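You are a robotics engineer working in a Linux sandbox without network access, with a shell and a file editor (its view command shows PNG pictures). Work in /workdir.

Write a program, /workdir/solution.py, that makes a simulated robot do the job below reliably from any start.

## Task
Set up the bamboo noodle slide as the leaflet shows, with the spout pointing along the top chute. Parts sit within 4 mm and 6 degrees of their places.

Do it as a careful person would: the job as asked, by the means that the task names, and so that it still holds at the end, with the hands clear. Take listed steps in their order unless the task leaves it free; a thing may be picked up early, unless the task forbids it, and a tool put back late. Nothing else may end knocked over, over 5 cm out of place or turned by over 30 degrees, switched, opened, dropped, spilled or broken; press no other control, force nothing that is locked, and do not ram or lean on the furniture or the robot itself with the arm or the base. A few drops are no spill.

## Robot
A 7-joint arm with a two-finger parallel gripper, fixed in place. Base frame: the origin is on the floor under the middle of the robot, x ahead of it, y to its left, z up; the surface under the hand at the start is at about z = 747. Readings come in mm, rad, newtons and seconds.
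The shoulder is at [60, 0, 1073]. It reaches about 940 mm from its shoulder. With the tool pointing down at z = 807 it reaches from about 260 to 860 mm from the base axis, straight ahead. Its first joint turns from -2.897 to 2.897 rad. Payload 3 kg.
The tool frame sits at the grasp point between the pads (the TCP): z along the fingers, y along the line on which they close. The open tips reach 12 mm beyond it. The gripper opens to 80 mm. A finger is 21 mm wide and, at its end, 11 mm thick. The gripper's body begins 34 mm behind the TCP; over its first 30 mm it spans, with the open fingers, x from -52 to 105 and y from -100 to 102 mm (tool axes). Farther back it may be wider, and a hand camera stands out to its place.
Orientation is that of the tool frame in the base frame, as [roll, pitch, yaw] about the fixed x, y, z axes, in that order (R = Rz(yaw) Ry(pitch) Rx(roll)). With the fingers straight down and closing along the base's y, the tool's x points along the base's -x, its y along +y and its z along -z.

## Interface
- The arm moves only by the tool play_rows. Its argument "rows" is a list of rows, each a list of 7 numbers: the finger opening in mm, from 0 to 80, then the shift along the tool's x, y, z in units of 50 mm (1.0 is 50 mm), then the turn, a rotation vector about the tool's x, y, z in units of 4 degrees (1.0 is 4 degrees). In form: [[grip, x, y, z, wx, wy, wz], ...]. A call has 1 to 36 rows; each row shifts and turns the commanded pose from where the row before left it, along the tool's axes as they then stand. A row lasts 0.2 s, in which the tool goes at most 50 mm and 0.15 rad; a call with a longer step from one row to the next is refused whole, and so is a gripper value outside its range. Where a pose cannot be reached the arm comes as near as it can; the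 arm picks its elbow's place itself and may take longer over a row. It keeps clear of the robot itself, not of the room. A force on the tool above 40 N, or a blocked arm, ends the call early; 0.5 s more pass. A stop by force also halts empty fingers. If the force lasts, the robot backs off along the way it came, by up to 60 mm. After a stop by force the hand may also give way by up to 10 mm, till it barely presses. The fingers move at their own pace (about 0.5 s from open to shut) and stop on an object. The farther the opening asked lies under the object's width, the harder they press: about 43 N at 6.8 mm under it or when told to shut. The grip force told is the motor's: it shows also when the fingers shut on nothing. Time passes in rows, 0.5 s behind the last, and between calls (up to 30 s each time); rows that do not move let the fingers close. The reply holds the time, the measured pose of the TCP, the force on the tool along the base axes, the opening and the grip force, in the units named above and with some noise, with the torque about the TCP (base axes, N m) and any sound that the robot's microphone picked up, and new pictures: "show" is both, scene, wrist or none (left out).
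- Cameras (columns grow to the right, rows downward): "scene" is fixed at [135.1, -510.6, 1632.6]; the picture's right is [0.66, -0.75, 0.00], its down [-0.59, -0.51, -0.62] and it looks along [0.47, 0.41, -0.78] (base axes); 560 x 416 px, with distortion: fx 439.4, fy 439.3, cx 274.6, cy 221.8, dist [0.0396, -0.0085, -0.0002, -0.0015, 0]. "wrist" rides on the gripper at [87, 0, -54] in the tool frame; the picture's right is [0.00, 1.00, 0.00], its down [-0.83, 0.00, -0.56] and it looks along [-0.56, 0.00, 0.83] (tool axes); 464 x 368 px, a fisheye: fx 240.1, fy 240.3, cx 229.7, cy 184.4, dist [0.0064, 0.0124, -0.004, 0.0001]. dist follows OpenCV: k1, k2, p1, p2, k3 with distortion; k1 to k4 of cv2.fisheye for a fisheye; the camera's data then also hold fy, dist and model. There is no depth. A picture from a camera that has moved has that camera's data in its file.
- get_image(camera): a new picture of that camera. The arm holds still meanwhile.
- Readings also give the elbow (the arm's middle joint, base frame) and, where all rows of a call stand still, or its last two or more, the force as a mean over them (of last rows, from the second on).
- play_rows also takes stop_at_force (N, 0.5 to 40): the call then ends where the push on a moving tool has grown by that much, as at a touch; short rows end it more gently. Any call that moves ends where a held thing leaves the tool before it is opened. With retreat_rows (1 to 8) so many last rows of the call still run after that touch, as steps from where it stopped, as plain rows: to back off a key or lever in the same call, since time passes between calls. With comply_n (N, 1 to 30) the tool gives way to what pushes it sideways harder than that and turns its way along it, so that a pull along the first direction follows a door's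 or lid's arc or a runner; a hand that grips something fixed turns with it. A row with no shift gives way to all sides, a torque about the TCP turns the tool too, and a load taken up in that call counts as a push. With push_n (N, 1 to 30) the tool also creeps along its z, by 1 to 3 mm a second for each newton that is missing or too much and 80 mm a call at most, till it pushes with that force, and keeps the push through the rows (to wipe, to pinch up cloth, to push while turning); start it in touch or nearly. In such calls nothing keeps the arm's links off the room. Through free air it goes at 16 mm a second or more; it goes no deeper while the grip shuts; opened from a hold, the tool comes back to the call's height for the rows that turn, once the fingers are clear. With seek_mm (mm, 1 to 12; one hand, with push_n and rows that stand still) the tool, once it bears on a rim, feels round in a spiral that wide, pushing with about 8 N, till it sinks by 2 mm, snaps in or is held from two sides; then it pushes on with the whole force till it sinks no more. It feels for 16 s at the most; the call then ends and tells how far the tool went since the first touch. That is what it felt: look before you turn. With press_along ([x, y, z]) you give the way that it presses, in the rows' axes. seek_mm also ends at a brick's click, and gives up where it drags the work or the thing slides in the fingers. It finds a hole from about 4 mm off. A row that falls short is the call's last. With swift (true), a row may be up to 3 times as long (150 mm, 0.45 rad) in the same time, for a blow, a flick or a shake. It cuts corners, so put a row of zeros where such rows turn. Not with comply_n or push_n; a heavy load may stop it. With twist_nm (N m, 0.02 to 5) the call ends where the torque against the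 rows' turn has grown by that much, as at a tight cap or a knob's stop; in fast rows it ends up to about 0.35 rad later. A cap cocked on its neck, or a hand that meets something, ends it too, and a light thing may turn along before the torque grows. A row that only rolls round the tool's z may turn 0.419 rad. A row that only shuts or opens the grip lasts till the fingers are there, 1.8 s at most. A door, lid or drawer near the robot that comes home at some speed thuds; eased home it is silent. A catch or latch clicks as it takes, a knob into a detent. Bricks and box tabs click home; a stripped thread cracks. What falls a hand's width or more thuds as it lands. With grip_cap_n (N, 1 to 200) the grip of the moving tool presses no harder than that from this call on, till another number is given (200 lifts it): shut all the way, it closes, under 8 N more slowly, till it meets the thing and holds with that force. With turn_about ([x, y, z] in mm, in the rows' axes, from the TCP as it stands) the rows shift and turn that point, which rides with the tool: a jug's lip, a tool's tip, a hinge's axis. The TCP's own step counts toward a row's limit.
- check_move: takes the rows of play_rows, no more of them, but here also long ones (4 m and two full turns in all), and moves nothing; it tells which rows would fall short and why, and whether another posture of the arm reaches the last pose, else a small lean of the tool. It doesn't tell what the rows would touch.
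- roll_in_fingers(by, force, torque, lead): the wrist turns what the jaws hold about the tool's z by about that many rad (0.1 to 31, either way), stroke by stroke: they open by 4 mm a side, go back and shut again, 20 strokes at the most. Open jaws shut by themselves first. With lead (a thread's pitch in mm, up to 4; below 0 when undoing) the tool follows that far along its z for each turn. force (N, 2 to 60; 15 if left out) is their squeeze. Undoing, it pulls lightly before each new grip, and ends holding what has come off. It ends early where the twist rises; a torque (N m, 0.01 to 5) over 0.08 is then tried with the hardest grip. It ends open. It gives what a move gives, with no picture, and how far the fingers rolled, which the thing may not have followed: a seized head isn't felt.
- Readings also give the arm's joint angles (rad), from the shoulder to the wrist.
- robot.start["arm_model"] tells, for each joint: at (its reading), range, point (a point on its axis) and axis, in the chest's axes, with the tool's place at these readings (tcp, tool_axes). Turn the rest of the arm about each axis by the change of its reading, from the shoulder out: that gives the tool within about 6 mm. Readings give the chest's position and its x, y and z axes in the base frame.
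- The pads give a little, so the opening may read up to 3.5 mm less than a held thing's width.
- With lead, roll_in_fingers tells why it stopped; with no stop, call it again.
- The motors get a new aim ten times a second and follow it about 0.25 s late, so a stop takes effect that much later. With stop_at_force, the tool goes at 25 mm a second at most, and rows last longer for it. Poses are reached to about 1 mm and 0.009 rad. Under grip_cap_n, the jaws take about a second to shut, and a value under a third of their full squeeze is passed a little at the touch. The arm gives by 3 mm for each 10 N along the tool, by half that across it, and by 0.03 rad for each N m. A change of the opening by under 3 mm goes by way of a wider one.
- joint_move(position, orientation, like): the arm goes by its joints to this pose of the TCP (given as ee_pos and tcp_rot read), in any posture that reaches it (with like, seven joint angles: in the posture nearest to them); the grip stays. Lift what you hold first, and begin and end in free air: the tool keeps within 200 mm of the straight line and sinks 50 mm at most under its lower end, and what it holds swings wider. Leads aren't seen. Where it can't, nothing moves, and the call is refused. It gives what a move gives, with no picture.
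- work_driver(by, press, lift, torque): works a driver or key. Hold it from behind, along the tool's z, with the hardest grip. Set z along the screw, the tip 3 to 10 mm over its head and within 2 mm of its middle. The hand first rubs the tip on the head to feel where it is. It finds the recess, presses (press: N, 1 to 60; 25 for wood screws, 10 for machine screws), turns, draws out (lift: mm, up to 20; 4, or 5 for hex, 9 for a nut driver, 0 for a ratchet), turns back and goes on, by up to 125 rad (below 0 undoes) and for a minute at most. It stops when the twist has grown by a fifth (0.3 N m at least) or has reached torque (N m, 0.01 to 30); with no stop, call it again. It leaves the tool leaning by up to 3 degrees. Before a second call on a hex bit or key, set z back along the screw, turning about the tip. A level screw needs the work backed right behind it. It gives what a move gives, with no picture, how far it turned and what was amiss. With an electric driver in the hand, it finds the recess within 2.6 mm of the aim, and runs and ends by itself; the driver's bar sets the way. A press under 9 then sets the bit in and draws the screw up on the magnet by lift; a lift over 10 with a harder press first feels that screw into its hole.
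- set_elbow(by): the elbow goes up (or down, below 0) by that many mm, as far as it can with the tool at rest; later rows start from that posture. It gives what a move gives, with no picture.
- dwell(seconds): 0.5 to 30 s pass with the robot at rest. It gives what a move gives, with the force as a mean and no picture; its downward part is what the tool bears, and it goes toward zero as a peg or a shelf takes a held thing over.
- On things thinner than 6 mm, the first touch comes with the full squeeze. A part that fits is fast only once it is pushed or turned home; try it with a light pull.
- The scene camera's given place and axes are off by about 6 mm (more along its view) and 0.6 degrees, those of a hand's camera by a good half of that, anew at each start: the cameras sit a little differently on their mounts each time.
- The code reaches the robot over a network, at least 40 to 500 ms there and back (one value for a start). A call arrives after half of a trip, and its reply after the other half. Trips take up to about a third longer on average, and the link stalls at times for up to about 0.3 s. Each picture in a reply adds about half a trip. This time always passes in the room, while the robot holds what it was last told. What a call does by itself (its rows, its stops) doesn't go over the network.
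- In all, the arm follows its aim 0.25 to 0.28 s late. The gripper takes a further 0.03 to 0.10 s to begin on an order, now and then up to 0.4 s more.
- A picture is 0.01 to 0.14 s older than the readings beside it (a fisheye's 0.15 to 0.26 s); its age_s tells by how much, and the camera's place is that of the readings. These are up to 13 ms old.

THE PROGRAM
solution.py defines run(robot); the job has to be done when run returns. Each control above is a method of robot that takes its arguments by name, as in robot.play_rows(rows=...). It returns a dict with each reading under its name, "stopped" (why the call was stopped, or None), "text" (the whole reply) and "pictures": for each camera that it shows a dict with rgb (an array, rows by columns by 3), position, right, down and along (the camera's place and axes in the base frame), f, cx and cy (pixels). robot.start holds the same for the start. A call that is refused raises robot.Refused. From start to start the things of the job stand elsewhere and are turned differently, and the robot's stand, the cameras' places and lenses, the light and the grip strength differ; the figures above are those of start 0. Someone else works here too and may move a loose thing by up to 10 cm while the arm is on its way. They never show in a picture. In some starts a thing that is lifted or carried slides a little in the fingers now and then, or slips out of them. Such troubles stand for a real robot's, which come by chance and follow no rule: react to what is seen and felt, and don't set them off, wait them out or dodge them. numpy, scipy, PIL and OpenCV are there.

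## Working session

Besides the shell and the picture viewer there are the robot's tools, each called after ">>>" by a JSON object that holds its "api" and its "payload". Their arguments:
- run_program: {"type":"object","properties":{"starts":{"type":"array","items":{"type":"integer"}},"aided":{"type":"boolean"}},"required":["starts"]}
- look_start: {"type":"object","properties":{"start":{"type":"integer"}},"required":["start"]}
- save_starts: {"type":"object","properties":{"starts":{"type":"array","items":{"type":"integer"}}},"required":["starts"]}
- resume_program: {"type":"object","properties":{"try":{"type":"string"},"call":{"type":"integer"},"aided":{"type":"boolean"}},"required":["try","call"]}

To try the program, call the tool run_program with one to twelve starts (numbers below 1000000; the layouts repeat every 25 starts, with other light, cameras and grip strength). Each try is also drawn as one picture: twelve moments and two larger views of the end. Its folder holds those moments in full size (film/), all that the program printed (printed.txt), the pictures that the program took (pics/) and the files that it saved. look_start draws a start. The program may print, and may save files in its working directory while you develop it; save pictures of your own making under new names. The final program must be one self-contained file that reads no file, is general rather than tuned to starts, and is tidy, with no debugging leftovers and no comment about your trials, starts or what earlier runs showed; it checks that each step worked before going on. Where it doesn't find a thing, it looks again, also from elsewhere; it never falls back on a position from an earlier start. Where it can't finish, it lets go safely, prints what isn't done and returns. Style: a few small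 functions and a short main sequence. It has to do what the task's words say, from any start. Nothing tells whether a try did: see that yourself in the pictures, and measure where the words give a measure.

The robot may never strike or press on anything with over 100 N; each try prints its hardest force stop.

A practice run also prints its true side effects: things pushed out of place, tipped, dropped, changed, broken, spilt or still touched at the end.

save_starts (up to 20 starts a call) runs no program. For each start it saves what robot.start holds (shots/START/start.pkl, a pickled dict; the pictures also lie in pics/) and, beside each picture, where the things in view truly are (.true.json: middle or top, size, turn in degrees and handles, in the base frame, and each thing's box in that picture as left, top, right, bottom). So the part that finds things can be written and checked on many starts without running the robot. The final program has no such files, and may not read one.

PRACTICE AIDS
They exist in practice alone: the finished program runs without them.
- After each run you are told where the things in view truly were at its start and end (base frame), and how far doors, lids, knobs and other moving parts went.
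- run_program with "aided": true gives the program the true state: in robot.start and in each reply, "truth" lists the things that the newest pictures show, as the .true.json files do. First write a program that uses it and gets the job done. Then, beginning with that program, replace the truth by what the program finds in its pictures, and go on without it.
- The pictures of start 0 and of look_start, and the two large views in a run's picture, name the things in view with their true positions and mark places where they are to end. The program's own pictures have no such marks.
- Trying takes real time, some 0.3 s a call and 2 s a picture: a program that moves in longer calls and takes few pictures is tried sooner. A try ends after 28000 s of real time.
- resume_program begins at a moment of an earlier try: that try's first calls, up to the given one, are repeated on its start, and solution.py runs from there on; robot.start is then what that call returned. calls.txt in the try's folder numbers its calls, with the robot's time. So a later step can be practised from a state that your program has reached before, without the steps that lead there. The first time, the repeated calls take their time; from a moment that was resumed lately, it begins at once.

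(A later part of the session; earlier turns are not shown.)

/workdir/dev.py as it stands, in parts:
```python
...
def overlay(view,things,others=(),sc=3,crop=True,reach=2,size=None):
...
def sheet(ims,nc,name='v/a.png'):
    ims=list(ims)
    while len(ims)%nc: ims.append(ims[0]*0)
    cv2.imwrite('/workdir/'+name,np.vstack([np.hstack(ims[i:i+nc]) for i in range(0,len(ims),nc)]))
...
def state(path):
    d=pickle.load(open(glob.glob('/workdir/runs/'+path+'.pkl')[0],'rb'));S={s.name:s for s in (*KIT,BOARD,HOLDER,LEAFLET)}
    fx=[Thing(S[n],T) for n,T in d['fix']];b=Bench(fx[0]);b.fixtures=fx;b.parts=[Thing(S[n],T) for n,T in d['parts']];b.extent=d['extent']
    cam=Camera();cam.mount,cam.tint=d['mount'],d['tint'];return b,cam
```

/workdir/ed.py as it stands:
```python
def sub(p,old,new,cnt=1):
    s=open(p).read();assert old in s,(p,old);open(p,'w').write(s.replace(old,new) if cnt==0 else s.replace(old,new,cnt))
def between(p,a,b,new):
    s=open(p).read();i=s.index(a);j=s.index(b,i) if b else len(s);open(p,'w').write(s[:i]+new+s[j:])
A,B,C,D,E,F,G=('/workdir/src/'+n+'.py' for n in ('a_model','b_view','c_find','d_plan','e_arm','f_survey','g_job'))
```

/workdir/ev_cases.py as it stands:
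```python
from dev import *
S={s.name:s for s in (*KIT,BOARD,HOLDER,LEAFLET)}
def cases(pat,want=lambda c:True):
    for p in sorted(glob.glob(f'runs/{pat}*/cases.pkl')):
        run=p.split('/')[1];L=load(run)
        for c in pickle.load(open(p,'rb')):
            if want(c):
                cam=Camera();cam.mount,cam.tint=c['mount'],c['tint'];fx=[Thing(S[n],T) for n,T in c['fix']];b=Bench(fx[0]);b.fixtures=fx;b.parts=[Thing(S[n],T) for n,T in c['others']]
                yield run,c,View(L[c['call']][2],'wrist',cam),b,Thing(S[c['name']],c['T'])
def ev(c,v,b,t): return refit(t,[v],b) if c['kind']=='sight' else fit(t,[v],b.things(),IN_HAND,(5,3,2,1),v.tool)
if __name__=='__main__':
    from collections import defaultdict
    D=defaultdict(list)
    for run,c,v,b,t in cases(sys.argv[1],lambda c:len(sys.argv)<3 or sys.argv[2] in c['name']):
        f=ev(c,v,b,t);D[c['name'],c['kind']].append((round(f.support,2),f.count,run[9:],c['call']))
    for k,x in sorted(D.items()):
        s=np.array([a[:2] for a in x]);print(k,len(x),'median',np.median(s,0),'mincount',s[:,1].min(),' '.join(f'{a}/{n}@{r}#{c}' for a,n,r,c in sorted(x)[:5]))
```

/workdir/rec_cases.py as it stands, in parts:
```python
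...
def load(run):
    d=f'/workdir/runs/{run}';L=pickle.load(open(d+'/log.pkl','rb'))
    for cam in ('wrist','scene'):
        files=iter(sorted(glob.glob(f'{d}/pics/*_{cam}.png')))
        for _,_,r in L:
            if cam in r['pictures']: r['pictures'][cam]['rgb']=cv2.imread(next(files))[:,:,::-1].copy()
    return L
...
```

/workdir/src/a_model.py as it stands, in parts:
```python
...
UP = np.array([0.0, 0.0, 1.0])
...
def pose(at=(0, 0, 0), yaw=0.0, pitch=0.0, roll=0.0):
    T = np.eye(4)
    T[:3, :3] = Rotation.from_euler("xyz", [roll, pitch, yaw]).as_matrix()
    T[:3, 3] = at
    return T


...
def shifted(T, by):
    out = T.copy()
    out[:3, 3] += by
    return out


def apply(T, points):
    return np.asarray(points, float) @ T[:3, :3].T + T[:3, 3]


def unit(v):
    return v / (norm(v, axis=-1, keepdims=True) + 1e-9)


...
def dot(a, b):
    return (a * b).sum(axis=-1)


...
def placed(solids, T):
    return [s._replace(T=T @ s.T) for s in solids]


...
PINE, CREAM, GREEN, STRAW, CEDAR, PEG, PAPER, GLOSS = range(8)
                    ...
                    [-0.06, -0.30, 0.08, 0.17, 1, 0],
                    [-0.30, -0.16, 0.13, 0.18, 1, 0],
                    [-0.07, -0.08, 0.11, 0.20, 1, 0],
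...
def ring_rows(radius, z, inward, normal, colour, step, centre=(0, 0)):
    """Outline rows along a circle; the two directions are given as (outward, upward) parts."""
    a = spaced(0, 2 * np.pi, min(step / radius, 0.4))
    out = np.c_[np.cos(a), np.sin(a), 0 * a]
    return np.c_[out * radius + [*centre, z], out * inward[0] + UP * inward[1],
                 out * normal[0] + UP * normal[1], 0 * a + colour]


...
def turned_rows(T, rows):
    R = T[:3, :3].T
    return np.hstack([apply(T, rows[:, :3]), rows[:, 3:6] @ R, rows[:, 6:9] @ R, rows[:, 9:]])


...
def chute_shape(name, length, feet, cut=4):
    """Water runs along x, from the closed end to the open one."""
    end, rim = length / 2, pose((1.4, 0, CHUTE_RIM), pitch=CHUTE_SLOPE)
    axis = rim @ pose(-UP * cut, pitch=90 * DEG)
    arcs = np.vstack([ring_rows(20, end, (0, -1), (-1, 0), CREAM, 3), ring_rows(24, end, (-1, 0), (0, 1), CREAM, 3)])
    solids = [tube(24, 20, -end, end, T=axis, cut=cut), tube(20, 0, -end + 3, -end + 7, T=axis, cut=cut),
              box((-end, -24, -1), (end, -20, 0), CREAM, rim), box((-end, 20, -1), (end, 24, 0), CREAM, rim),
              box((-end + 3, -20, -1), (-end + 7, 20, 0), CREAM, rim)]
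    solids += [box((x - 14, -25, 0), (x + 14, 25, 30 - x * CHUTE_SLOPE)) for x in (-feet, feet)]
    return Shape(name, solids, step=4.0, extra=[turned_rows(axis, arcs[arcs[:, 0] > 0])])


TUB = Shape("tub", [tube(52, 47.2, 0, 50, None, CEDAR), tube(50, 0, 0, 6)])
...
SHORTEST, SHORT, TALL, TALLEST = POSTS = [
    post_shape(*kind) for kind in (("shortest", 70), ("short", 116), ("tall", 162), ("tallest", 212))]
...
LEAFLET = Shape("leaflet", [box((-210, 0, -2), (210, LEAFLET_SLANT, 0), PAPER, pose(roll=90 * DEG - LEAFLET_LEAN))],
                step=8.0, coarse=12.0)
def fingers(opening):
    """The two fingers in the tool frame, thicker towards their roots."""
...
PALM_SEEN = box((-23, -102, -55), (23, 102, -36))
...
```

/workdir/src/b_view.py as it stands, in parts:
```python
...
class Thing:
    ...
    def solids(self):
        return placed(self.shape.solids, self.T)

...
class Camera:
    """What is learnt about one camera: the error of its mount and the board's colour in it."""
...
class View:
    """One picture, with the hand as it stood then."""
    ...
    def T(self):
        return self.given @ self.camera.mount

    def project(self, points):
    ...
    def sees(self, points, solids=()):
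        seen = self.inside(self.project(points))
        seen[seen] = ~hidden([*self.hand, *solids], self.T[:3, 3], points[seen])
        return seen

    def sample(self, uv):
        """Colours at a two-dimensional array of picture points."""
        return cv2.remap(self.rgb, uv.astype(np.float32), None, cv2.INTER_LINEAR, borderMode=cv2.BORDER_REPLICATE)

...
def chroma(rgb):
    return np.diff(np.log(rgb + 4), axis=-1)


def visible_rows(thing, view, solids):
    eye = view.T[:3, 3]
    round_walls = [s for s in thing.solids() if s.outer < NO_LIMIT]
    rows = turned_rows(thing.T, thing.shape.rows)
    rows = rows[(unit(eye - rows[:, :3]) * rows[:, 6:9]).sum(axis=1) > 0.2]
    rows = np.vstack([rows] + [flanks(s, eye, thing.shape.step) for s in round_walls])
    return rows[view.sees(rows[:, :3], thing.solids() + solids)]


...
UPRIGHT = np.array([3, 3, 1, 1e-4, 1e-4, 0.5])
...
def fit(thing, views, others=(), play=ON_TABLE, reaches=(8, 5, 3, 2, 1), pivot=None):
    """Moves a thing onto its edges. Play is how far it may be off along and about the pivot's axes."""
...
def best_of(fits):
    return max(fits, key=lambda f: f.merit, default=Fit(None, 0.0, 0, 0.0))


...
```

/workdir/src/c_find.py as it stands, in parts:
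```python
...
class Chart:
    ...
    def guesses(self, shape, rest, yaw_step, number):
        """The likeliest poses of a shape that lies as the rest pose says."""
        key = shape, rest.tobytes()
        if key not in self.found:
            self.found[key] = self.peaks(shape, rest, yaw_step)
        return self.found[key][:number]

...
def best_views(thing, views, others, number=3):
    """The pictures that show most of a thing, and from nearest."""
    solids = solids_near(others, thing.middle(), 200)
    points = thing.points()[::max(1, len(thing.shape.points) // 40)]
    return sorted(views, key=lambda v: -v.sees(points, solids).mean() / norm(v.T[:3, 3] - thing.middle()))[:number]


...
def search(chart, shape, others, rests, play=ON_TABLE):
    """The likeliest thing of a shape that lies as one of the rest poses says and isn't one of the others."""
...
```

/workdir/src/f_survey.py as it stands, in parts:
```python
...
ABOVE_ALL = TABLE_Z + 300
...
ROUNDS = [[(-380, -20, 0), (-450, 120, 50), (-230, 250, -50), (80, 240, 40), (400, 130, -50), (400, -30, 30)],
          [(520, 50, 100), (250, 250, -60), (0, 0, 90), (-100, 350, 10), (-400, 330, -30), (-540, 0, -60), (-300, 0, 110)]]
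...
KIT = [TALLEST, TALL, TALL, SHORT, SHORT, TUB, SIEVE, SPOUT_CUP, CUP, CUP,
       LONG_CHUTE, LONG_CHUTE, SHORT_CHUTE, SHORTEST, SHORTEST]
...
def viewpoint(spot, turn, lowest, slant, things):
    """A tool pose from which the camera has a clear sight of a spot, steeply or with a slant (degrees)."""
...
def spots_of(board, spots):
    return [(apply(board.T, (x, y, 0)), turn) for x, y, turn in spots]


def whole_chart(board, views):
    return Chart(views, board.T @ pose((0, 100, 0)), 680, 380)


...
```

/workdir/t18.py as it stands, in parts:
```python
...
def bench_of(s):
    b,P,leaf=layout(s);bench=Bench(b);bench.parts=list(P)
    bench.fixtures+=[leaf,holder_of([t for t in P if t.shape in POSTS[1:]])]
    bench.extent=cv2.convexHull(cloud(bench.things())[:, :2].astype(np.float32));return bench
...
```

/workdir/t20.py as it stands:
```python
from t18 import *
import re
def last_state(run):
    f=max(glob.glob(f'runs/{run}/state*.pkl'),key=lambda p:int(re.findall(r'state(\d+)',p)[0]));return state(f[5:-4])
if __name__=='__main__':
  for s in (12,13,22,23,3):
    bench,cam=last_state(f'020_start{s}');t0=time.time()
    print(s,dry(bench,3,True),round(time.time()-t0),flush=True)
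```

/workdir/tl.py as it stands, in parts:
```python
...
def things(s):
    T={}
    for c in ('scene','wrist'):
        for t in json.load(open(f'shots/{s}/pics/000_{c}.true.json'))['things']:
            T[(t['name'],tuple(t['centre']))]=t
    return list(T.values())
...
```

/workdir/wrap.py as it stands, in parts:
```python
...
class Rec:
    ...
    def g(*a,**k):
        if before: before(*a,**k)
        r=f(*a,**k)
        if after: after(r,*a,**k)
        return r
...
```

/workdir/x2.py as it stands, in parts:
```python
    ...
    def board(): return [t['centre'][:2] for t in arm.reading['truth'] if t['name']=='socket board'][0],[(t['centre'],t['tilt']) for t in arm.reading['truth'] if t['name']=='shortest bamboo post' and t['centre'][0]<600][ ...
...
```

```bash
tail -n +23 /tmp/bash_jobs.1000/efc3c4b313c3/stdout | tail -22; cat /tmp/bash_jobs.1000/efc3c4b313c3/stderr
```

```text
cpu 110
022_start49 275 275 143
('dipping cup', 'measure') 54 median [  0.88 153.  ] mincount 145.0 0.79/148@34#75 0.81/145@34#61 0.81/146@48#54 0.81/146@48#55 0.82/146@34#62
('dipping cup', 'sight') 64 median [  0.86 158.  ] mincount 133.0 0.57/134@48#58 0.59/133@34#65 0.59/133@34#78 0.59/133@45#69 0.63/133@32#71
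('long chute', 'measure') 73 median [  0.93 167.  ] mincount 11.0 0.0/11@42#247 0.49/38@42#251 0.53/222@49#208 0.54/35@42#249 0.54/37@42#248
('long chute', 'sight') 85 median [  1.01 240.  ] mincount 0.0 0.0/0@42#231 0.0/8@42#237 0.75/314@48#195 0.77/310@42#253 0.84/314@45#268
('short chute', 'measure') 44 median [  0.83 185.5 ] mincount 88.0 0.71/89@48#203 0.72/88@48#205 0.73/88@48#204 0.73/119@49#221 0.73/208@44#251
('short chute', 'sight') 40 median [  0.99 214.  ] mincount 93.0 0.8/214@44#256 0.8/240@48#209 0.82/214@34#263 0.86/214@32#248 0.86/214@45#282
('short post', 'measure') 62 median [  0.7 152. ] mincount 115.0 0.38/155@32#158 0.56/148@42#184 0.58/144@45#155 0.6/144@45#154 0.6/145@45#153
('short post', 'sight') 76 median [  0.68 149.  ] mincount 114.0 0.54/147@48#141 0.55/150@42#135 0.55/150@45#143 0.56/150@34#166 0.56/150@42#134
('shortest post', 'measure') 57 median [  0.85 100.  ] mincount 48.0 0.54/114@49#112 0.54/116@48#81 0.55/115@49#111 0.55/117@48#80 0.56/114@44#94
('shortest post', 'sight') 64 median [  0.71 121.  ] mincount 43.0 0.48/115@48#114 0.51/116@48#84 0.53/133@48#73 0.54/138@48#75 0.56/118@34#153
('sieve', 'measure') 24 median [  0.77 235.5 ] mincount 225.0 0.72/240@48#40 0.73/226@32#54 0.74/226@32#55 0.74/240@48#41 0.74/240@48#42
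('sieve', 'sight') 33 median [  0.85 259.  ] mincount 240.0 0.06/263@34#33 0.72/264@48#45 0.72/267@48#34 0.73/263@34#52 0.75/261@45#56
('spout cup', 'measure') 37 median [  0.79 203.  ] mincount 193.0 0.64/203@48#244 0.66/207@48#246 0.69/198@48#245 0.69/215@42#291 0.7/214@42#290
('spout cup', 'sight') 32 median [  0.88 210.  ] mincount 201.0 0.71/205@34#292 0.71/216@42#285 0.73/201@32#276 0.75/205@48#238 0.76/208@48#239
('tall post', 'measure') 73 median [  0.69 182.  ] mincount 157.0 0.52/176@42#196 0.53/181@42#198 0.54/186@42#197 0.57/176@42#195 0.58/184@32#187
('tall post', 'sight') 80 median [  0.68 180.  ] mincount 154.0 0.56/179@45#176 0.56/180@34#124 0.56/180@48#154 0.57/180@42#122 0.57/182@42#204
('tallest post', 'measure') 82 median [  0.71 208.  ] mincount 27.0 0.32/132@45#232 0.33/140@45#213 0.35/136@44#122 0.35/140@45#212 0.36/27@45#236
('tallest post', 'sight') 81 median [  0.68 216.  ] mincount 110.0 0.33/135@44#118 0.35/144@45#206 0.4/129@45#227 0.45/195@45#205 0.45/196@45#225
('tub', 'measure') 26 median [  0.83 156.5 ] mincount 152.0 0.59/159@28#26 0.64/159@28#29 0.64/159@34#27 0.65/158@28#28 0.65/159@34#28
('tub', 'sight') 32 median [  0.95 186.  ] mincount 165.0 0.32/181@48#21 0.36/191@48#20 0.62/169@48#22 0.8/167@45#34 0.8/190@34#31
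```

```bash
cd /workdir && python - <<'E'
from ed import *
sub(A,"""    arcs = np.vstack([ring_rows(20, end, (0, -1), (-1, 0), CREAM, 3), ring_rows(24, end, (-1, 0), (0, 1), CREAM, 3)])""",
"""    arcs = np.vstack([ring_rows(20, end, (0, -1), (-1, 0), CREAM, 3)]
                     + [ring_rows(24, side * end, (-1, 0), (0, side), CREAM, 3) for side in (-1, 1)])""")
sub(B,"""    rows = rows[(unit(eye - rows[:, :3]) * rows[:, 6:9]).sum(axis=1) > 0.2]
""","""    sights = eye - rows[:, :3]
    rows = rows[dot(unit(sights), rows[:, 6:9]) > np.clip(norm(sights, axis=1) / 1200, 0.07, 0.2)]
""")
E
cat > t33.py <<'E'
from ev_cases import *
W={tuple(a.split('#')) for a in sys.argv[2:]};ims=[]
for r,k in sorted(W):
  for run,c,v,b,t in cases(f'{sys.argv[1]}_start{r}',lambda c:str(c['call'])==k):
    f=ev(c,v,b,t);print(run,k,c['name'],c['kind'],round(f.support,2),f.count);ims.append(overlay(v,[f.thing],b.things(),sc=3,size=(460,400),reach=1))
sheet(ims,4)
E
time python ev_cases.py 022 chute; python t33.py 022 48#20 48#21 32#158 45#206 44#122 42#247 42#231 49#208 48#114 48#141 28#26 48#58
```

```text
('long chute', 'measure') 73 median [  0.91 173.  ] mincount 107.0 0.55/231@34#231 0.56/245@49#208 0.56/249@48#193 0.67/249@48#191 0.69/201@44#240
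('long chute', 'sight') 85 median [  0.99 255.  ] mincount 109.0 0.7/337@44#242 0.72/269@42#281 0.74/255@49#203 0.75/201@44#232 0.75/315@48#195
('short chute', 'measure') 44 median [  0.83 185.5 ] mincount 120.0 0.7/148@48#203 0.71/142@48#204 0.71/142@48#205 0.72/120@49#221 0.73/208@44#251
('short chute', 'sight') 40 median [  0.98 215.  ] mincount 136.0 0.75/224@32#248 0.8/215@44#256 0.8/240@48#209 0.81/215@34#263 0.85/215@45#282
022_start28 26 tub measure 0.59 159
022_start32 158 short post measure 0.37 160
022_start42 231 long chute sight 0.95 109
022_start42 247 long chute measure 0.81 107
022_start44 122 tallest post measure 0.35 138
022_start45 206 tallest post sight 0.35 146
022_start48 114 shortest post sight 0.48 120
022_start48 141 short post sight 0.56 153
022_start48 20 tub sight 0.36 191
022_start48 21 tub sight 0.32 181
022_start48 58 dipping cup sight 0.56 136
022_start49 208 long chute measure 0.56 245
real	0m21.555s
user	0m21.254s
sys	0m0.408s
```

View /workdir/v/a.png

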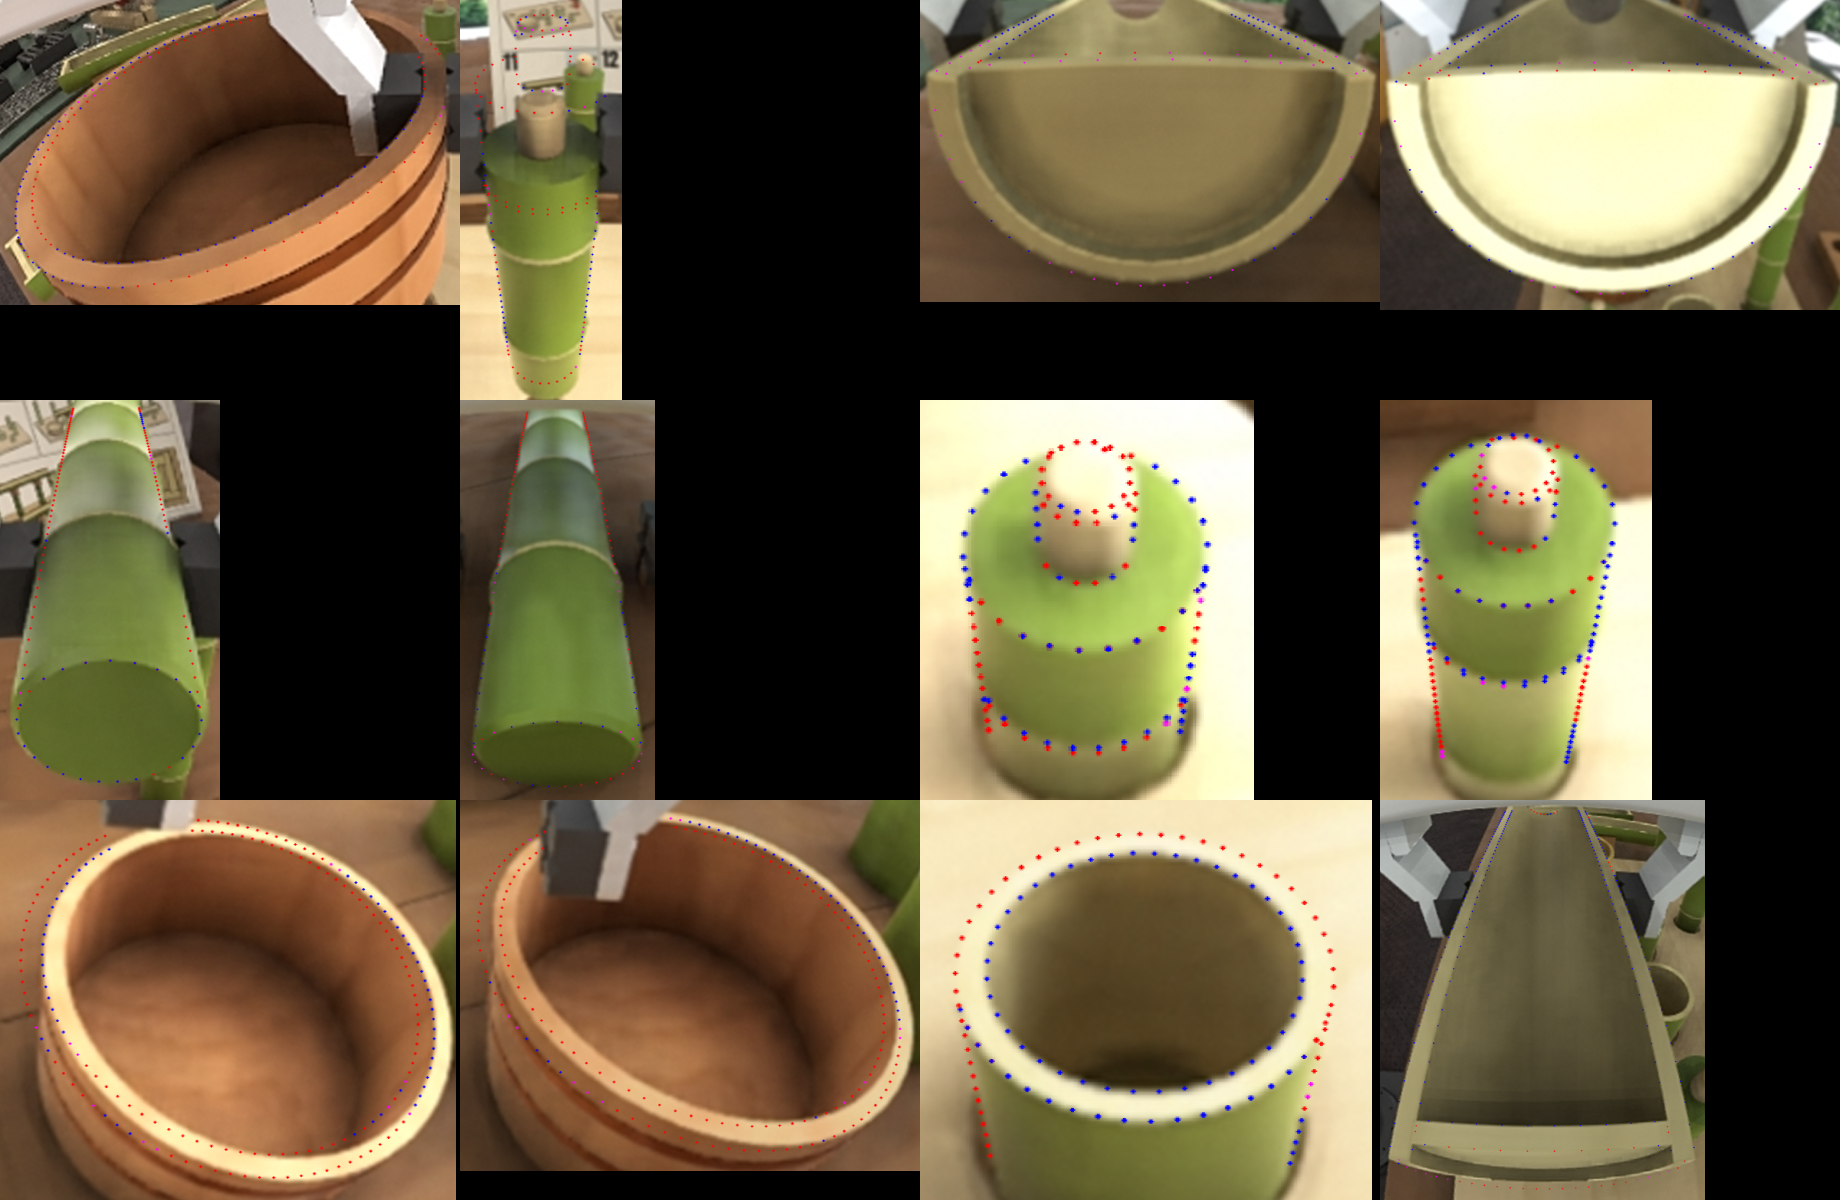

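```bash
cd /workdir && cat > t34.py <<'E'
from ev_cases import *
for run,c,v,b,t in cases('022',lambda c:c['name']=='tub' and c['kind']=='sight'):
    best=best_of(fit(Thing(TUB,shifted(t.T,(x,y,0))),[v],b.things(),UPRIGHT,(3,2,1)) for x in (-5,0,5) for y in (-5,0,5))
    p=apply(best.thing.T,[(49.6*np.cos(a),49.6*np.sin(a),50) for a in np.arange(0,6.28,.2)]);p=p[v.sees(p)];col=v.sample(v.project(p)[None])[0];ch=chroma(col)-v.camera.tint
    print(run,c['call'],round(ev(c,v,b,t).support,2),round(best.support,2),(best.thing.T-t.T)[:3,3].round(1),np.median(col,0).round(),np.percentile(ch[:,0],[10,50,90]),np.percentile(ch[:,1],[10,50,90]))
E
python t34.py
```

```text
022_start28 20 0.95 0.95 [-0.1  0.1  0.4] [208. 145.  97.] [-0.22 -0.19 -0.16] [-0.15 -0.13 -0.07]
022_start28 21 0.95 0.95 [0.2 0.1 0.2] [191. 133.  87.] [-0.23 -0.19 -0.16] [-0.15 -0.12 -0.06]
022_start28 22 0.85 0.85 [-0.1 -0.1 -0.1] [163. 115.  79.] [-0.23 -0.2  -0.16] [-0.13 -0.09 -0.03]
022_start28 34 0.86 0.85 [0.8 0.6 0.8] [191. 134.  90.] [-0.22 -0.2  -0.17] [-0.15 -0.12 -0.08]
022_start32 34 0.98 0.98 [-0.6  0.4 -0.1] [234. 170. 115.] [-0.2  -0.16 -0.14] [-0.13 -0.11 -0.07]
022_start32 35 0.98 0.98 [0.  0.4 0.1] [216. 154. 102.] [-0.21 -0.18 -0.15] [-0.14 -0.11 -0.07]
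022_start32 36 0.94 0.94 [ 0.2 -0.2  0. ] [214. 156. 101.] [-0.21 -0.18 -0.14] [-0.15 -0.07 -0.03]
022_start32 45 0.86 0.86 [ 0.2  1.2 -0.6] [234. 172. 114.] [-0.2  -0.16 -0.14] [-0.13 -0.11 -0.1 ]
022_start34 20 0.99 0.99 [ 0.3 -0.3  0. ] [230. 167. 108.] [-0.2  -0.19 -0.16] [-0.15 -0.12 -0.1 ]
022_start34 21 1.0 1.0 [-0.1  0.2 -0.7] [220. 155. 102.] [-0.22 -0.19 -0.17] [-0.15 -0.14 -0.1 ]
022_start34 22 0.92 0.92 [-0.1  0.2  0.6] [195. 143.  96.] [-0.21 -0.19 -0.16] [-0.15 -0.12 -0.06]
022_start34 31 0.8 0.8 [ 0.8  0.9 -0.2] [230. 167. 107.] [-0.2  -0.19 -0.17] [-0.15 -0.13 -0.12]
022_start42 34 1.01 1.01 [ 0.5  0.4 -0.6] [215. 158. 108.] [-0.2  -0.18 -0.16] [-0.13 -0.11 -0.07]
022_start42 35 1.02 1.02 [0.1 0.  0.3] [209. 155. 104.] [-0.21 -0.19 -0.17] [-0.14 -0.12 -0.06]
022_start42 36 0.99 0.98 [0.2 0.  0. ] [188. 139.  94.] [-0.21 -0.19 -0.16] [-0.14 -0.09 -0.03]
022_start42 46 0.87 0.88 [ 0.7  0.7 -0.6] [209. 154. 102.] [-0.2  -0.19 -0.16] [-0.14 -0.12 -0.09]
022_start44 20 1.0 1.0 [ 0.1  0.3 -0.1] [247. 175. 117.] [-0.2  -0.18 -0.16] [-0.15 -0.13 -0.08]
022_start44 21 0.99 0.99 [-0.   0.1  0.2] [240. 170. 112.] [-0.21 -0.19 -0.15] [-0.16 -0.14 -0.08]
022_start44 22 0.89 0.89 [-0.1 -0.1 -0.2] [229. 166. 110.] [-0.2  -0.19 -0.13] [-0.15 -0.09 -0.04]
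022_start44 31 0.93 0.93 [-1.1  0.8  0. ] [237. 168. 110.] [-0.21 -0.19 -0.16] [-0.16 -0.13 -0.11]
022_start45 32 1.01 1.01 [ 0.1  0.4 -0.1] [199. 150. 100.] [-0.19 -0.18 -0.16] [-0.14 -0.11 -0.08]
022_start45 33 1.0 1.0 [-0.1 -0.1  0. ] [182. 137.  93.] [-0.21 -0.18 -0.16] [-0.15 -0.11 -0.05]
022_start45 34 0.8 0.8 [ 0.1 -0.1 -0.1] [170. 131.  92.] [-0.21 -0.18 -0.14] [-0.15 -0.08  0.01]
022_start45 43 0.88 0.89 [ 0.5  0.3 -0.6] [188. 139.  90.] [-0.22 -0.19 -0.18] [-0.18 -0.15 -0.13]
022_start48 20 0.36 0.38 [-4.   1.3 -0.5] [175. 117.  73.] [-0.36 -0.25  0.02] [-0.29 -0.17 -0.04]
022_start48 21 0.32 0.53 [ 1.7 -6.2 -3.7] [149. 107.  70.] [-0.34 -0.22 -0.14] [-0.26 -0.18 -0.11]
022_start48 22 0.62 0.56 [ 3.5 -4.2 -1.3] [160. 110.  71.] [-0.34 -0.24 -0.18] [-0.24 -0.18 -0.12]
022_start48 32 0.84 0.84 [ 0.4  0.3 -0.2] [228. 167. 112.] [-0.22 -0.2  -0.17] [-0.18 -0.15 -0.12]
022_start49 20 1.0 1.01 [ 0.7  0.2 -0.2] [150. 108.  71.] [-0.22 -0.2  -0.19] [-0.14 -0.13 -0.09]
022_start49 21 1.02 1.02 [ 0.1 -0.2 -0.2] [135.  99.  64.] [-0.23 -0.2  -0.18] [-0.13 -0.12 -0.06]
022_start49 22 0.95 0.95 [0.2 0.2 0.1] [132.  95.  66.] [-0.23 -0.19 -0.15] [-0.12 -0.07 -0.  ]
022_start49 31 0.95 0.95 [ 0.7 -0.1  0. ] [158. 115.  76.] [-0.21 -0.2  -0.18] [-0.14 -0.12 -0.1 ]
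```

```bash
cd /workdir && python - <<'E'
from ed import *
sub(A,"[-0.30, -0.16, 0.13, 0.18, 1, 0]","[-0.18, -0.12, 0.14, 0.18, 1, 0]")
E
python ev_cases.py 022 tub; python t34.py | grep start48
cat > t35.py <<'E'
# survey replay from logs: support of each part
from t20 import *
for run in sys.argv[1:]:
    L=load(run);c0=min(int(re.findall(r'state(\d+)',p)[0]) for p in glob.glob(f'runs/{run}/state*.pkl'));bench,cam=state(f'{run}/state{c0}')
    V=[View(r,'wrist',cam) for n,k,r in L[1:c0+1] if 'wrist' in r['pictures']][:7];chart=whole_chart(bench.board,V);found=[bench.board];out=[]
    for shape in [LEAFLET]+KIT:
        f=search(chart,shape,found,[pose(UP*4*(shape in POSTS[1:]))])
        if f.thing is None: out.append(shape.name+' NONE');continue
        found.append(f.thing);d=min(norm((f.thing.T-t.T)[:2,3]) for t in bench.things() if t.shape is shape)
        out.append(f"{f.support:.2f}"+(f"[{shape.name} {d:.0f}]" if d>3 else ''))
    print(run,len(V),' '.join(out),flush=True)
E
(OMP_NUM_THREADS=1 python t35.py 022_start{28,32,34,42} > o1.txt 2>&1 & OMP_NUM_THREADS=1 python t35.py 022_start{44,45,48,49} > o2.txt 2>&1; wait); cat o1.txt o2.txt
```

```text
('tub', 'measure') 26 median [  0.94 155.5 ] mincount 146.0 0.68/159@34#27 0.72/159@34#28 0.76/159@28#26 0.78/159@34#26 0.79/158@28#28
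('tub', 'sight') 32 median [  0.99 186.  ] mincount 165.0 0.35/191@48#20 0.75/191@48#32 0.77/190@34#31 0.8/190@45#43 0.82/190@28#34
022_start48 20 0.35 0.56 [-4.3 -3.7 -0.2] [255. 240. 179.] [0.   0.06 0.09] [-0.08 -0.05 -0.02]
022_start48 21 0.95 0.95 [-2.7 -4.6  0.3] [230. 195. 144.] [-0.17 -0.06  0.01] [-0.14 -0.06 -0.02]
022_start48 22 0.97 0.98 [-0.9 -2.7  1.4] [244. 195. 145.] [-0.21 -0.1  -0.02] [-0.16 -0.09 -0.03]
022_start48 32 0.75 0.75 [ 0.4  0.3 -0.1] [228. 167. 112.] [-0.22 -0.2  -0.17] [-0.18 -0.15 -0.12]
022_start28 7 0.75 0.68 0.73 0.68 0.73 0.62 0.99 0.92 0.89 0.89 0.89 0.98 0.99 0.91 0.79 0.76
022_start32 7 0.97 0.61 0.61 0.61 0.53 0.65 1.02 0.92 0.83 0.69 0.75 1.00 0.94 0.91 0.68 0.67
022_start34 7 0.85 0.58 0.55 0.54 0.55 0.46 1.02 0.88 0.77 0.70 0.65 0.99 0.91 0.96 0.64 0.55
022_start42 7 0.88 0.07[tallest post 323] 0.52 0.48 0.66 0.45 1.01 0.88 0.76 0.70 0.69 0.94 0.94 0.87 0.52 0.38
022_start44 7 0.91 0.69 0.69 0.62 0.71 0.55 1.02 0.92 0.79 0.80 0.78 0.99 0.96 0.96 0.71 0.68
022_start45 7 0.74 0.57 0.64 0.55 0.60 0.51 1.02 0.91 0.86 0.76 0.70 0.98 0.90 0.85 0.66 0.67
022_start48 7 0.80 0.61 0.59 0.59 0.61 0.55 0.84[tub 6] 0.63 0.67 0.79 0.70 0.99 0.92 0.87 0.66 0.59
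022_start49 7 0.90 0.65 0.68 0.67 0.70 0.55 1.01 0.92 0.87 0.80 0.81 1.02 0.96 0.98 0.68 0.65
```

```bash
cd /workdir && cat > t36.py <<'E'
from t20 import *
run='022_start42';L=load(run);c0=min(int(re.findall(r'state(\d+)',p)[0]) for p in glob.glob(f'runs/{run}/state*.pkl'));bench,cam=state(f'{run}/state{c0}')
V=[View(r,'wrist',cam) for n,k,r in L[1:c0+1] if 'wrist' in r['pictures']][:7];t=[t for t in bench.parts if t.shape is TALLEST][0]
print([round(fit(t,[v],[bench.board],reaches=(2,1)).support,2) for v in V],fit(t,best_views(t,V,[bench.board]),[bench.board]).support)
chart=whole_chart(bench.board,V);print([norm((g.T-t.T)[:2,3]).round() for g in chart.guesses(TALLEST,pose(UP*4),360,40)])
sheet([overlay(v,[t],[],sc=2,crop=False,size=(460,368)) for v in V],4)
E
python t36.py
```

```text
[0.63, 0.62, 0.0, 0.53, 0.63, 0.0, 0.61] 0.5354940739521213
[np.float64(362.0), np.float64(155.0), np.float64(570.0), np.float64(500.0), np.float64(322.0), np.float64(635.0), np.float64(101.0), np.float64(137.0), np.float64(99.0), np.float64(121.0), np.float64(712.0), np.float64(131.0), np.float64(156.0), np.float64(430.0), np.float64(452.0), np.float64(147.0), np.float64(89.0), np.float64(678.0), np.float64(128.0), np.float64(136.0), np.float64(726.0), np.float64(141.0), np.float64(287.0), np.float64(730.0), np.float64(176.0), np.float64(580.0), np.float64(495.0), np.float64(461.0), np.float64(698.0), np.float64(246.0), np.float64(393.0), np.float64(196.0), np.float64(311.0), np.float64(151.0), np.float64(268.0), np.float64(608.0), np.float64(691.0), np.float64(389.0), np.float64(195.0), np.float64(154.0)]
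```

View /workdir/v/a.png

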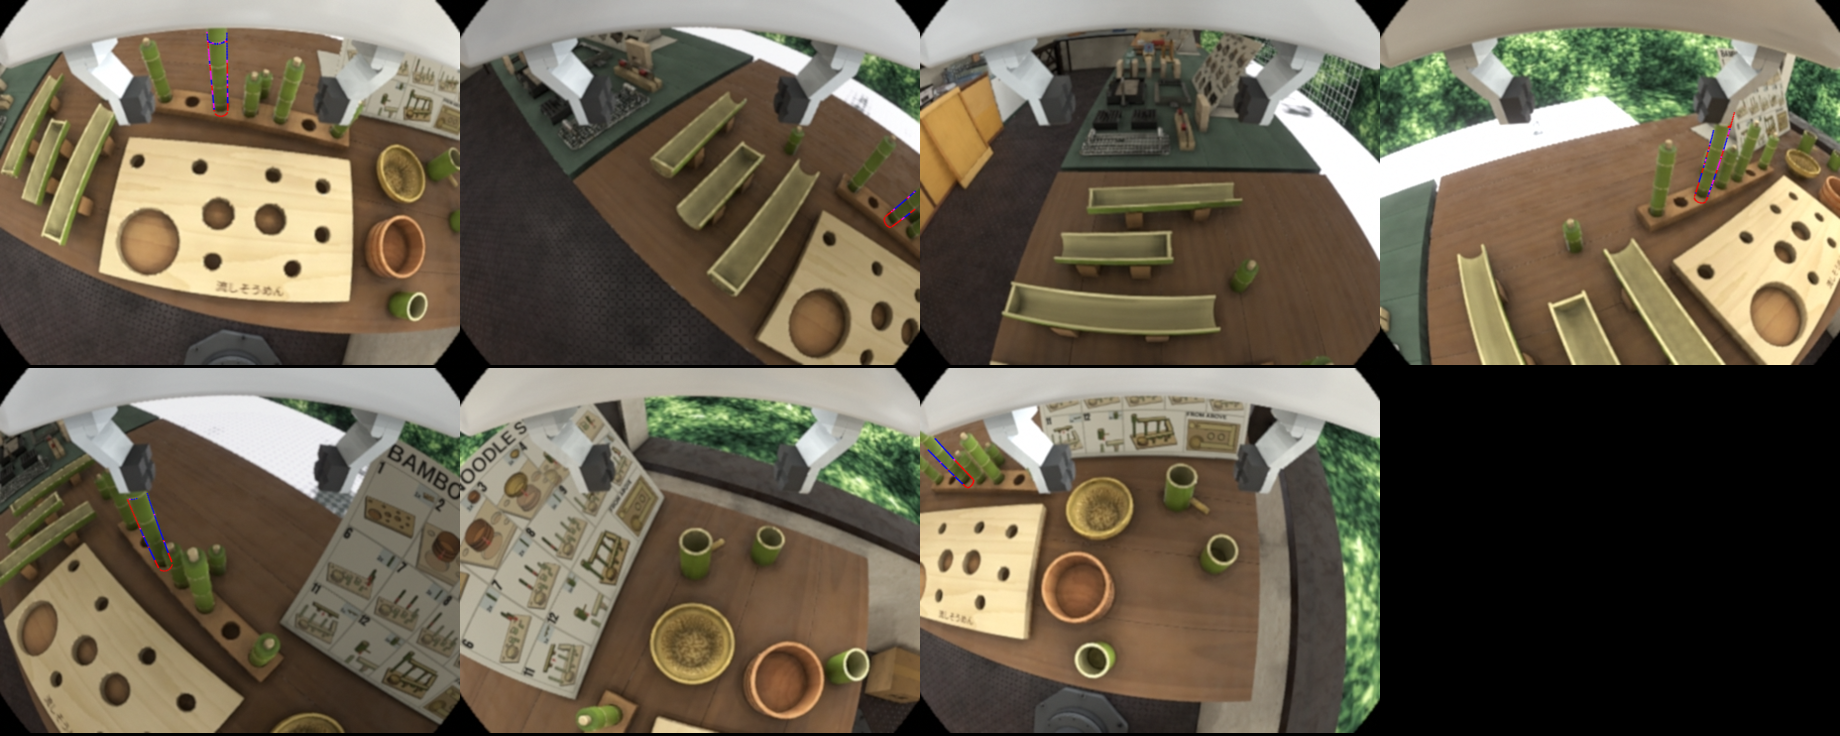

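```bash
cd /workdir && cat > t37.py <<'E'
from t18 import *
import copy
L=load('022_start42');r0=[r for n,k,r in L[1:] if 'wrist' in r['pictures']][0];v0=View(r0,'wrist',Camera());REL=inv(v0.tool)@v0.given
def fake(T):
    v=copy.copy(v0);v.tool=T;v.given=T@REL;v.hand=placed(fingers(80)+[PALM_SEEN],T);return v
def cover(bench,spots):
    V=[viewpoint(s,t,ABOVE_ALL,0,[bench.board]) for s,t in spots];n=sum(v is None for v in V);V=[fake(T) for T in V if T is not None];out={}
    for t in bench.parts:
        rows=turned_rows(t.T,t.shape.rows);rows=rows[rows[:,8]>.3];sol=[s for o in bench.things(t) for s in o.solids()]
        out[t]=sum(v.sees(rows[:,:3],sol).mean()*(norm(v.T[:3,3]-rows[0,:3])<520) for v in V)
    return out,n
if __name__=='__main__':
  for s in range(25):
    b=bench_of(s);o,n=cover(b,[(b.board.T[:3,3],0)]+spots_of(b.board,ROUNDS[0]))
    print(s,n or '',[(t.shape.name,round(float(c),1)) for t,c in o.items() if c<1.9])
E
python t37.py
```

```text
0  []
1  [('short post', 1.5)]
2  [('shortest post', 1.2)]
3  [('spout cup', 1.8)]
4  [('short chute', 1.8)]
5  []
6  []
7  []
8  [('short post', 1.8)]
9  []
10  [('shortest post', 1.7)]
11  []
12  []
13  [('shortest post', 1.1), ('short post', 1.6)]
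14  []
15  [('tallest post', 1.6)]
16  []
17  [('shortest post', 1.9), ('tallest post', 1.0)]
18  []
19  [('short post', 1.2), ('tallest post', 1.6)]
20  [('short post', 1.1), ('tallest post', 1.7)]
21  []
22  [('shortest post', 1.3), ('dipping cup', 1.8)]
23  [('short post', 1.4), ('tallest post', 1.8)]
24  [('shortest post', 1.0)]
```

```bash
cd /workdir && cat > t38.py <<'E'
from t37 import *
B=[bench_of(s) for s in range(25)]
def vec(spots,board=False):
    out=[];miss=0
    for b in B:
        o,n=cover(b,[(b.board.T[:3,3],0)]*board+[(apply(b.board.T,(x,y,z)),t) for x,y,z,t in spots]);out+=list(o.values());miss+=n
    return np.array(out,float),miss
base,_=vec([(x,y,0,t) for x,y,t in ROUNDS[0]],True);C={}
for c in product((-100,0,100),(220,300),(0,80),(-80,0,80)):
    v,m=vec([c]);C[c]=(v,m)
for k in range(2):
    sc=sorted((np.exp(-1.5*(base+v)).sum().round(2),c,m,(base+v).min().round(2)) for c,(v,m) in C.items());print(sc[:6]);base=base+C[sc[0][1]][0]
E
time python t38.py | sed 's/np.float64//g'
```

```text
[((5.09), (100, 220, 0, 0), 0, (1.79)), ((5.3), (100, 220, 80, 0), 0, (1.79)), ((5.76), (100, 300, 0, 0), 0, (1.79)), ((5.95), (0, 220, 0, 0), 0, (1.37)), ((5.97), (0, 220, 80, 0), 0, (1.79)), ((5.98), (-100, 220, 0, 0), 0, (1.12))]
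[((3.64), (-100, 220, 0, 0), 0, (1.79)), ((3.71), (-100, 220, 80, 0), 0, (1.79)), ((3.82), (100, 220, 0, 0), 0, (1.79)), ((3.85), (-100, 300, 0, 0), 0, (1.79)), ((3.91), (100, 220, 80, 0), 0, (1.79)), ((3.93), (0, 220, 0, 0), 0, (1.79))]
real	0m42.936s
user	0m42.959s
sys	0m0.156s
```

```bash
cd /workdir && awk '/CARRY #(19|20).*long chute/{p=1} /CARRY.*short chute/{p=0} p' runs/022_start49/trace.txt | cut -c1-150; awk '/CARRY #15.*short post/{p=1} /CARRY.*tall post/{p=0} p' runs/022_start32/trace.txt | cut -c1-150 | head -40; python t33.py 022 34#231 48#193 48#191 44#240 34#27 34#28 49#208 42#281
```

```text
CARRY #199 long chute [-478   -8    0] to [ 40 -70  66] gap 30 pick [114.   0.] place [98. -0.] cost 5.0
  #200 n30  [676.4 462.5 857.8] F [1.3 0.  0.3] w 70.1   
  #201 n3  [677.5 461.  854. ] F [ 0.2 -0.2  0.1] w 70.1 pic111  
    sight 1.01/314 
  #202 n3  [678.2 461.  825.6] F [-0.4  0.4 -0.1] w 70.1 pic112  
    sight 0.91/312 
  #203 n9 {'stop_at_force': 8} [678.2 460.5 797.4] F [ 0.5 -1.1 -0.1] w 70.1 pic113  
    sight 0.88/230 
  #204 n1  [678.2 460.5 797.4] F [-0.4 -0.9  0.1] w 49.2   
  #205 n4  [679.3 459.6 825.9] F [ 0.2  0.2 -0.7] w 49.2   
  #206 n24  [567.2 -81.6 914.7] F [-0.2  0.6 -1. ] w 49.2   
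  #207 n2  [567.4 -81.2 914.7] F [-0.1  0.  -0.1] w 49.2 pic114  
    measure 0.88/216 d [-1.4 -0.5 -0.2  0.  -0.1 -0.1] 
  #208 n4  [569.3 -82.  893.5] F [-0.2  0.3 -1.6] w 49.2 pic115  
    measure 0.54/222 d [0.  0.1 0.1 0.2 0.  0.1] 
    board 0.91/96 [ 0.4 -0.5  0.4  0.1  0.1 -0.2] 
  #209 n3  [568.9 -83.1 887.3] F [ 0.3  1.1 -0.3] w 49.2 pic116  
    measure 0.81/222 d [-0.2 -0.1  0.1  0.1  0.  -0. ] 
    board 0.90/95 [-0.1  0.   0.2  0.1  0.2  0. ] 
  #210 n14 {'stop_at_force': 5, 'comply_n': 1.5} [568.7 -83.2 863.4] F [ 0.6 -0.7 -0.1] w 49.2  stopped in row 14: the force on the tool changed by as
    insert True [ 0.4 -0.5 -0.4]
  #211 n2  [568.6 -83.2 863.3] F [ 0.4 -0.7  0.3] w 49.2 pic117  
    measure 0.90/222 d [ 0.4 -0.2 -0.1  0.  -0.  -0. ] 
    board 0.89/83 [ 0.3  0.2  0.3  0.   0.1 -0.1] 
  #212 n1  [568.6 -83.2 863.3] F [0.1 0.2 0.7] w 70.3   
  #213 n7  [567.5 -83.  917.7] F [-0.4 -1.   0.7] w 70.3 pic118  
    board 0.89/187 [-0.2 -0.2  0.1  0.2  0.2  0.1] 
    sight 1.01/314 
CARRY #150 short post [319  80   0] to [145 -15   8] gap 28 pick [-0. -0.] place [ 6. -0.] cost 0.0
  #151 n16  [646.2 276.3 931.5] F [-0.4  0.9 -0.6] w 47.7   
  #152 n4  [646.3 276.2 893.5] F [ 0.7  0.8 -0.1] w 47.7 pic77  
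    sight 0.72/167 
  #153 n3  [646.7 277.  865. ] F [ 0.5 -1.3  0.3] w 47.7 pic78  
    sight 0.69/170 
  #154 n9 {'stop_at_force': 8} [647.6 278.3 838.1] F [ 0.2 -0.3 -0.2] w 47.7 pic79  
    sight 0.72/170 
  #155 n1  [647.6 278.3 838.2] F [ 0.5  0.  -0.3] w 24.7   
  #156 n4  [646.6 277.8 868.1] F [ 0.2 -0.2  0. ] w 24.7   
  #157 n9  [457.5 339.  930.4] F [-0.5 -1.3  0.1] w 24.3   
  #158 n2  [458.1 339.  930.5] F [ 0.1 -0.5 -0.9] w 24.3 pic80  
    measure 0.67/157 d [-0.5 -0.5 15.9  0.6 -0.1 -0. ] 
  #159 n2  [457.7 339.2 946.8] F [-0.5 -0.1  0.2] w 24.3   
  #160 n2  [457.7 339.1 946.8] F [ 0.3  0.6 -0.8] w 24.3 pic81  
    measure 0.68/156 d [ 0.2  0.4 -0.  -0.1  0.  -0. ] 
  #161 n5  [457.6 339.4 898.9] F [1.1 0.8 0.4] w 24.3 pic82  
    measure 0.64/155 d [ 0.2 -0.  -0.6  0.1 -0.   0. ] 
    board 0.95/229 [-0.3  0.3 -0.3  0.1  0.1  0. ] 
  #162 n3  [458.  339.9 891.4] F [ 1.   0.7 -0.3] w 24.3 pic83  
    measure 0.64/156 d [ 0.7 -0.2 -0.4 -0.  -0.1  0. ] 
    board 0.96/225 [ 0.2 -0.  -0.3  0.2  0.2  0. ] 
  #163 n18 {'stop_at_force': 5, 'comply_n': 1.5} [458.2 340.2 861.3] F [-0.4  0.5  0.5] w 24.3  stopped in row 18: the force on the tool changed by as
    insert True [-0.3  0.5  0.4]
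  #164 n1  [458.2 340.2 861.3] F [ 0.7 -0.4  0.5] w 48.3   
  #165 n7  [458.5 340.  916.5] F [-0.7  0.3 -0.3] w 48.3 pic84  
    board 0.95/267 [ 0.  -0.1 -0.4  0.2  0.1 -0. ] 
    sight 0.60/148 
CARRY #165 short post [173 174   4] to [145  65   8] gap 17 pick [-33.  -0.] place [-15.  -0.] cost 0.0
  #166 n7  [616.  448.7 896.8] F [-0.4 -0.2  0.5] w 48.3   
  #167 n3  [615.5 448.1 896.3] F [0.3 0.1 0. ] w 48.3 pic85  
    sight 0.71/149 
  #168 n3  [617.  448.5 868.1] F [ 1.2 -0.1 -0.4] w 48.3 pic86  
    sight 0.76/149 
  #169 n9 {'stop_at_force': 8} [617.  447.9 841.8] F [-0.6 -0.8 -0.6] w 48.3 pic87  
    sight 0.76/151 
  #170 n1  [617.  447.9 841.8] F [-0.2  0.9 -0.1] w 24.9   
  #171 n4  [616.8 447.9 871.5] F [-0.5  0.8 -0.6] w 24.9   
  #172 n6  [515.4 394.2 930.1] F [-0.1  0.  -0.6] w 24.9   
  #173 n2  [516.2 394.4 930.4] F [-0.5  0.4 -0.5] w 24.9 pic88  
022_start34 231 long chute measure 0.55 231
022_start34 27 tub measure 0.68 159
022_start34 28 tub measure 0.72 159
022_start42 281 long chute sight 0.72 269
022_start44 240 long chute measure 0.69 201
022_start48 191 long chute measure 0.67 249
022_start48 193 long chute measure 0.56 249
022_start49 208 long chute measure 0.56 245
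```

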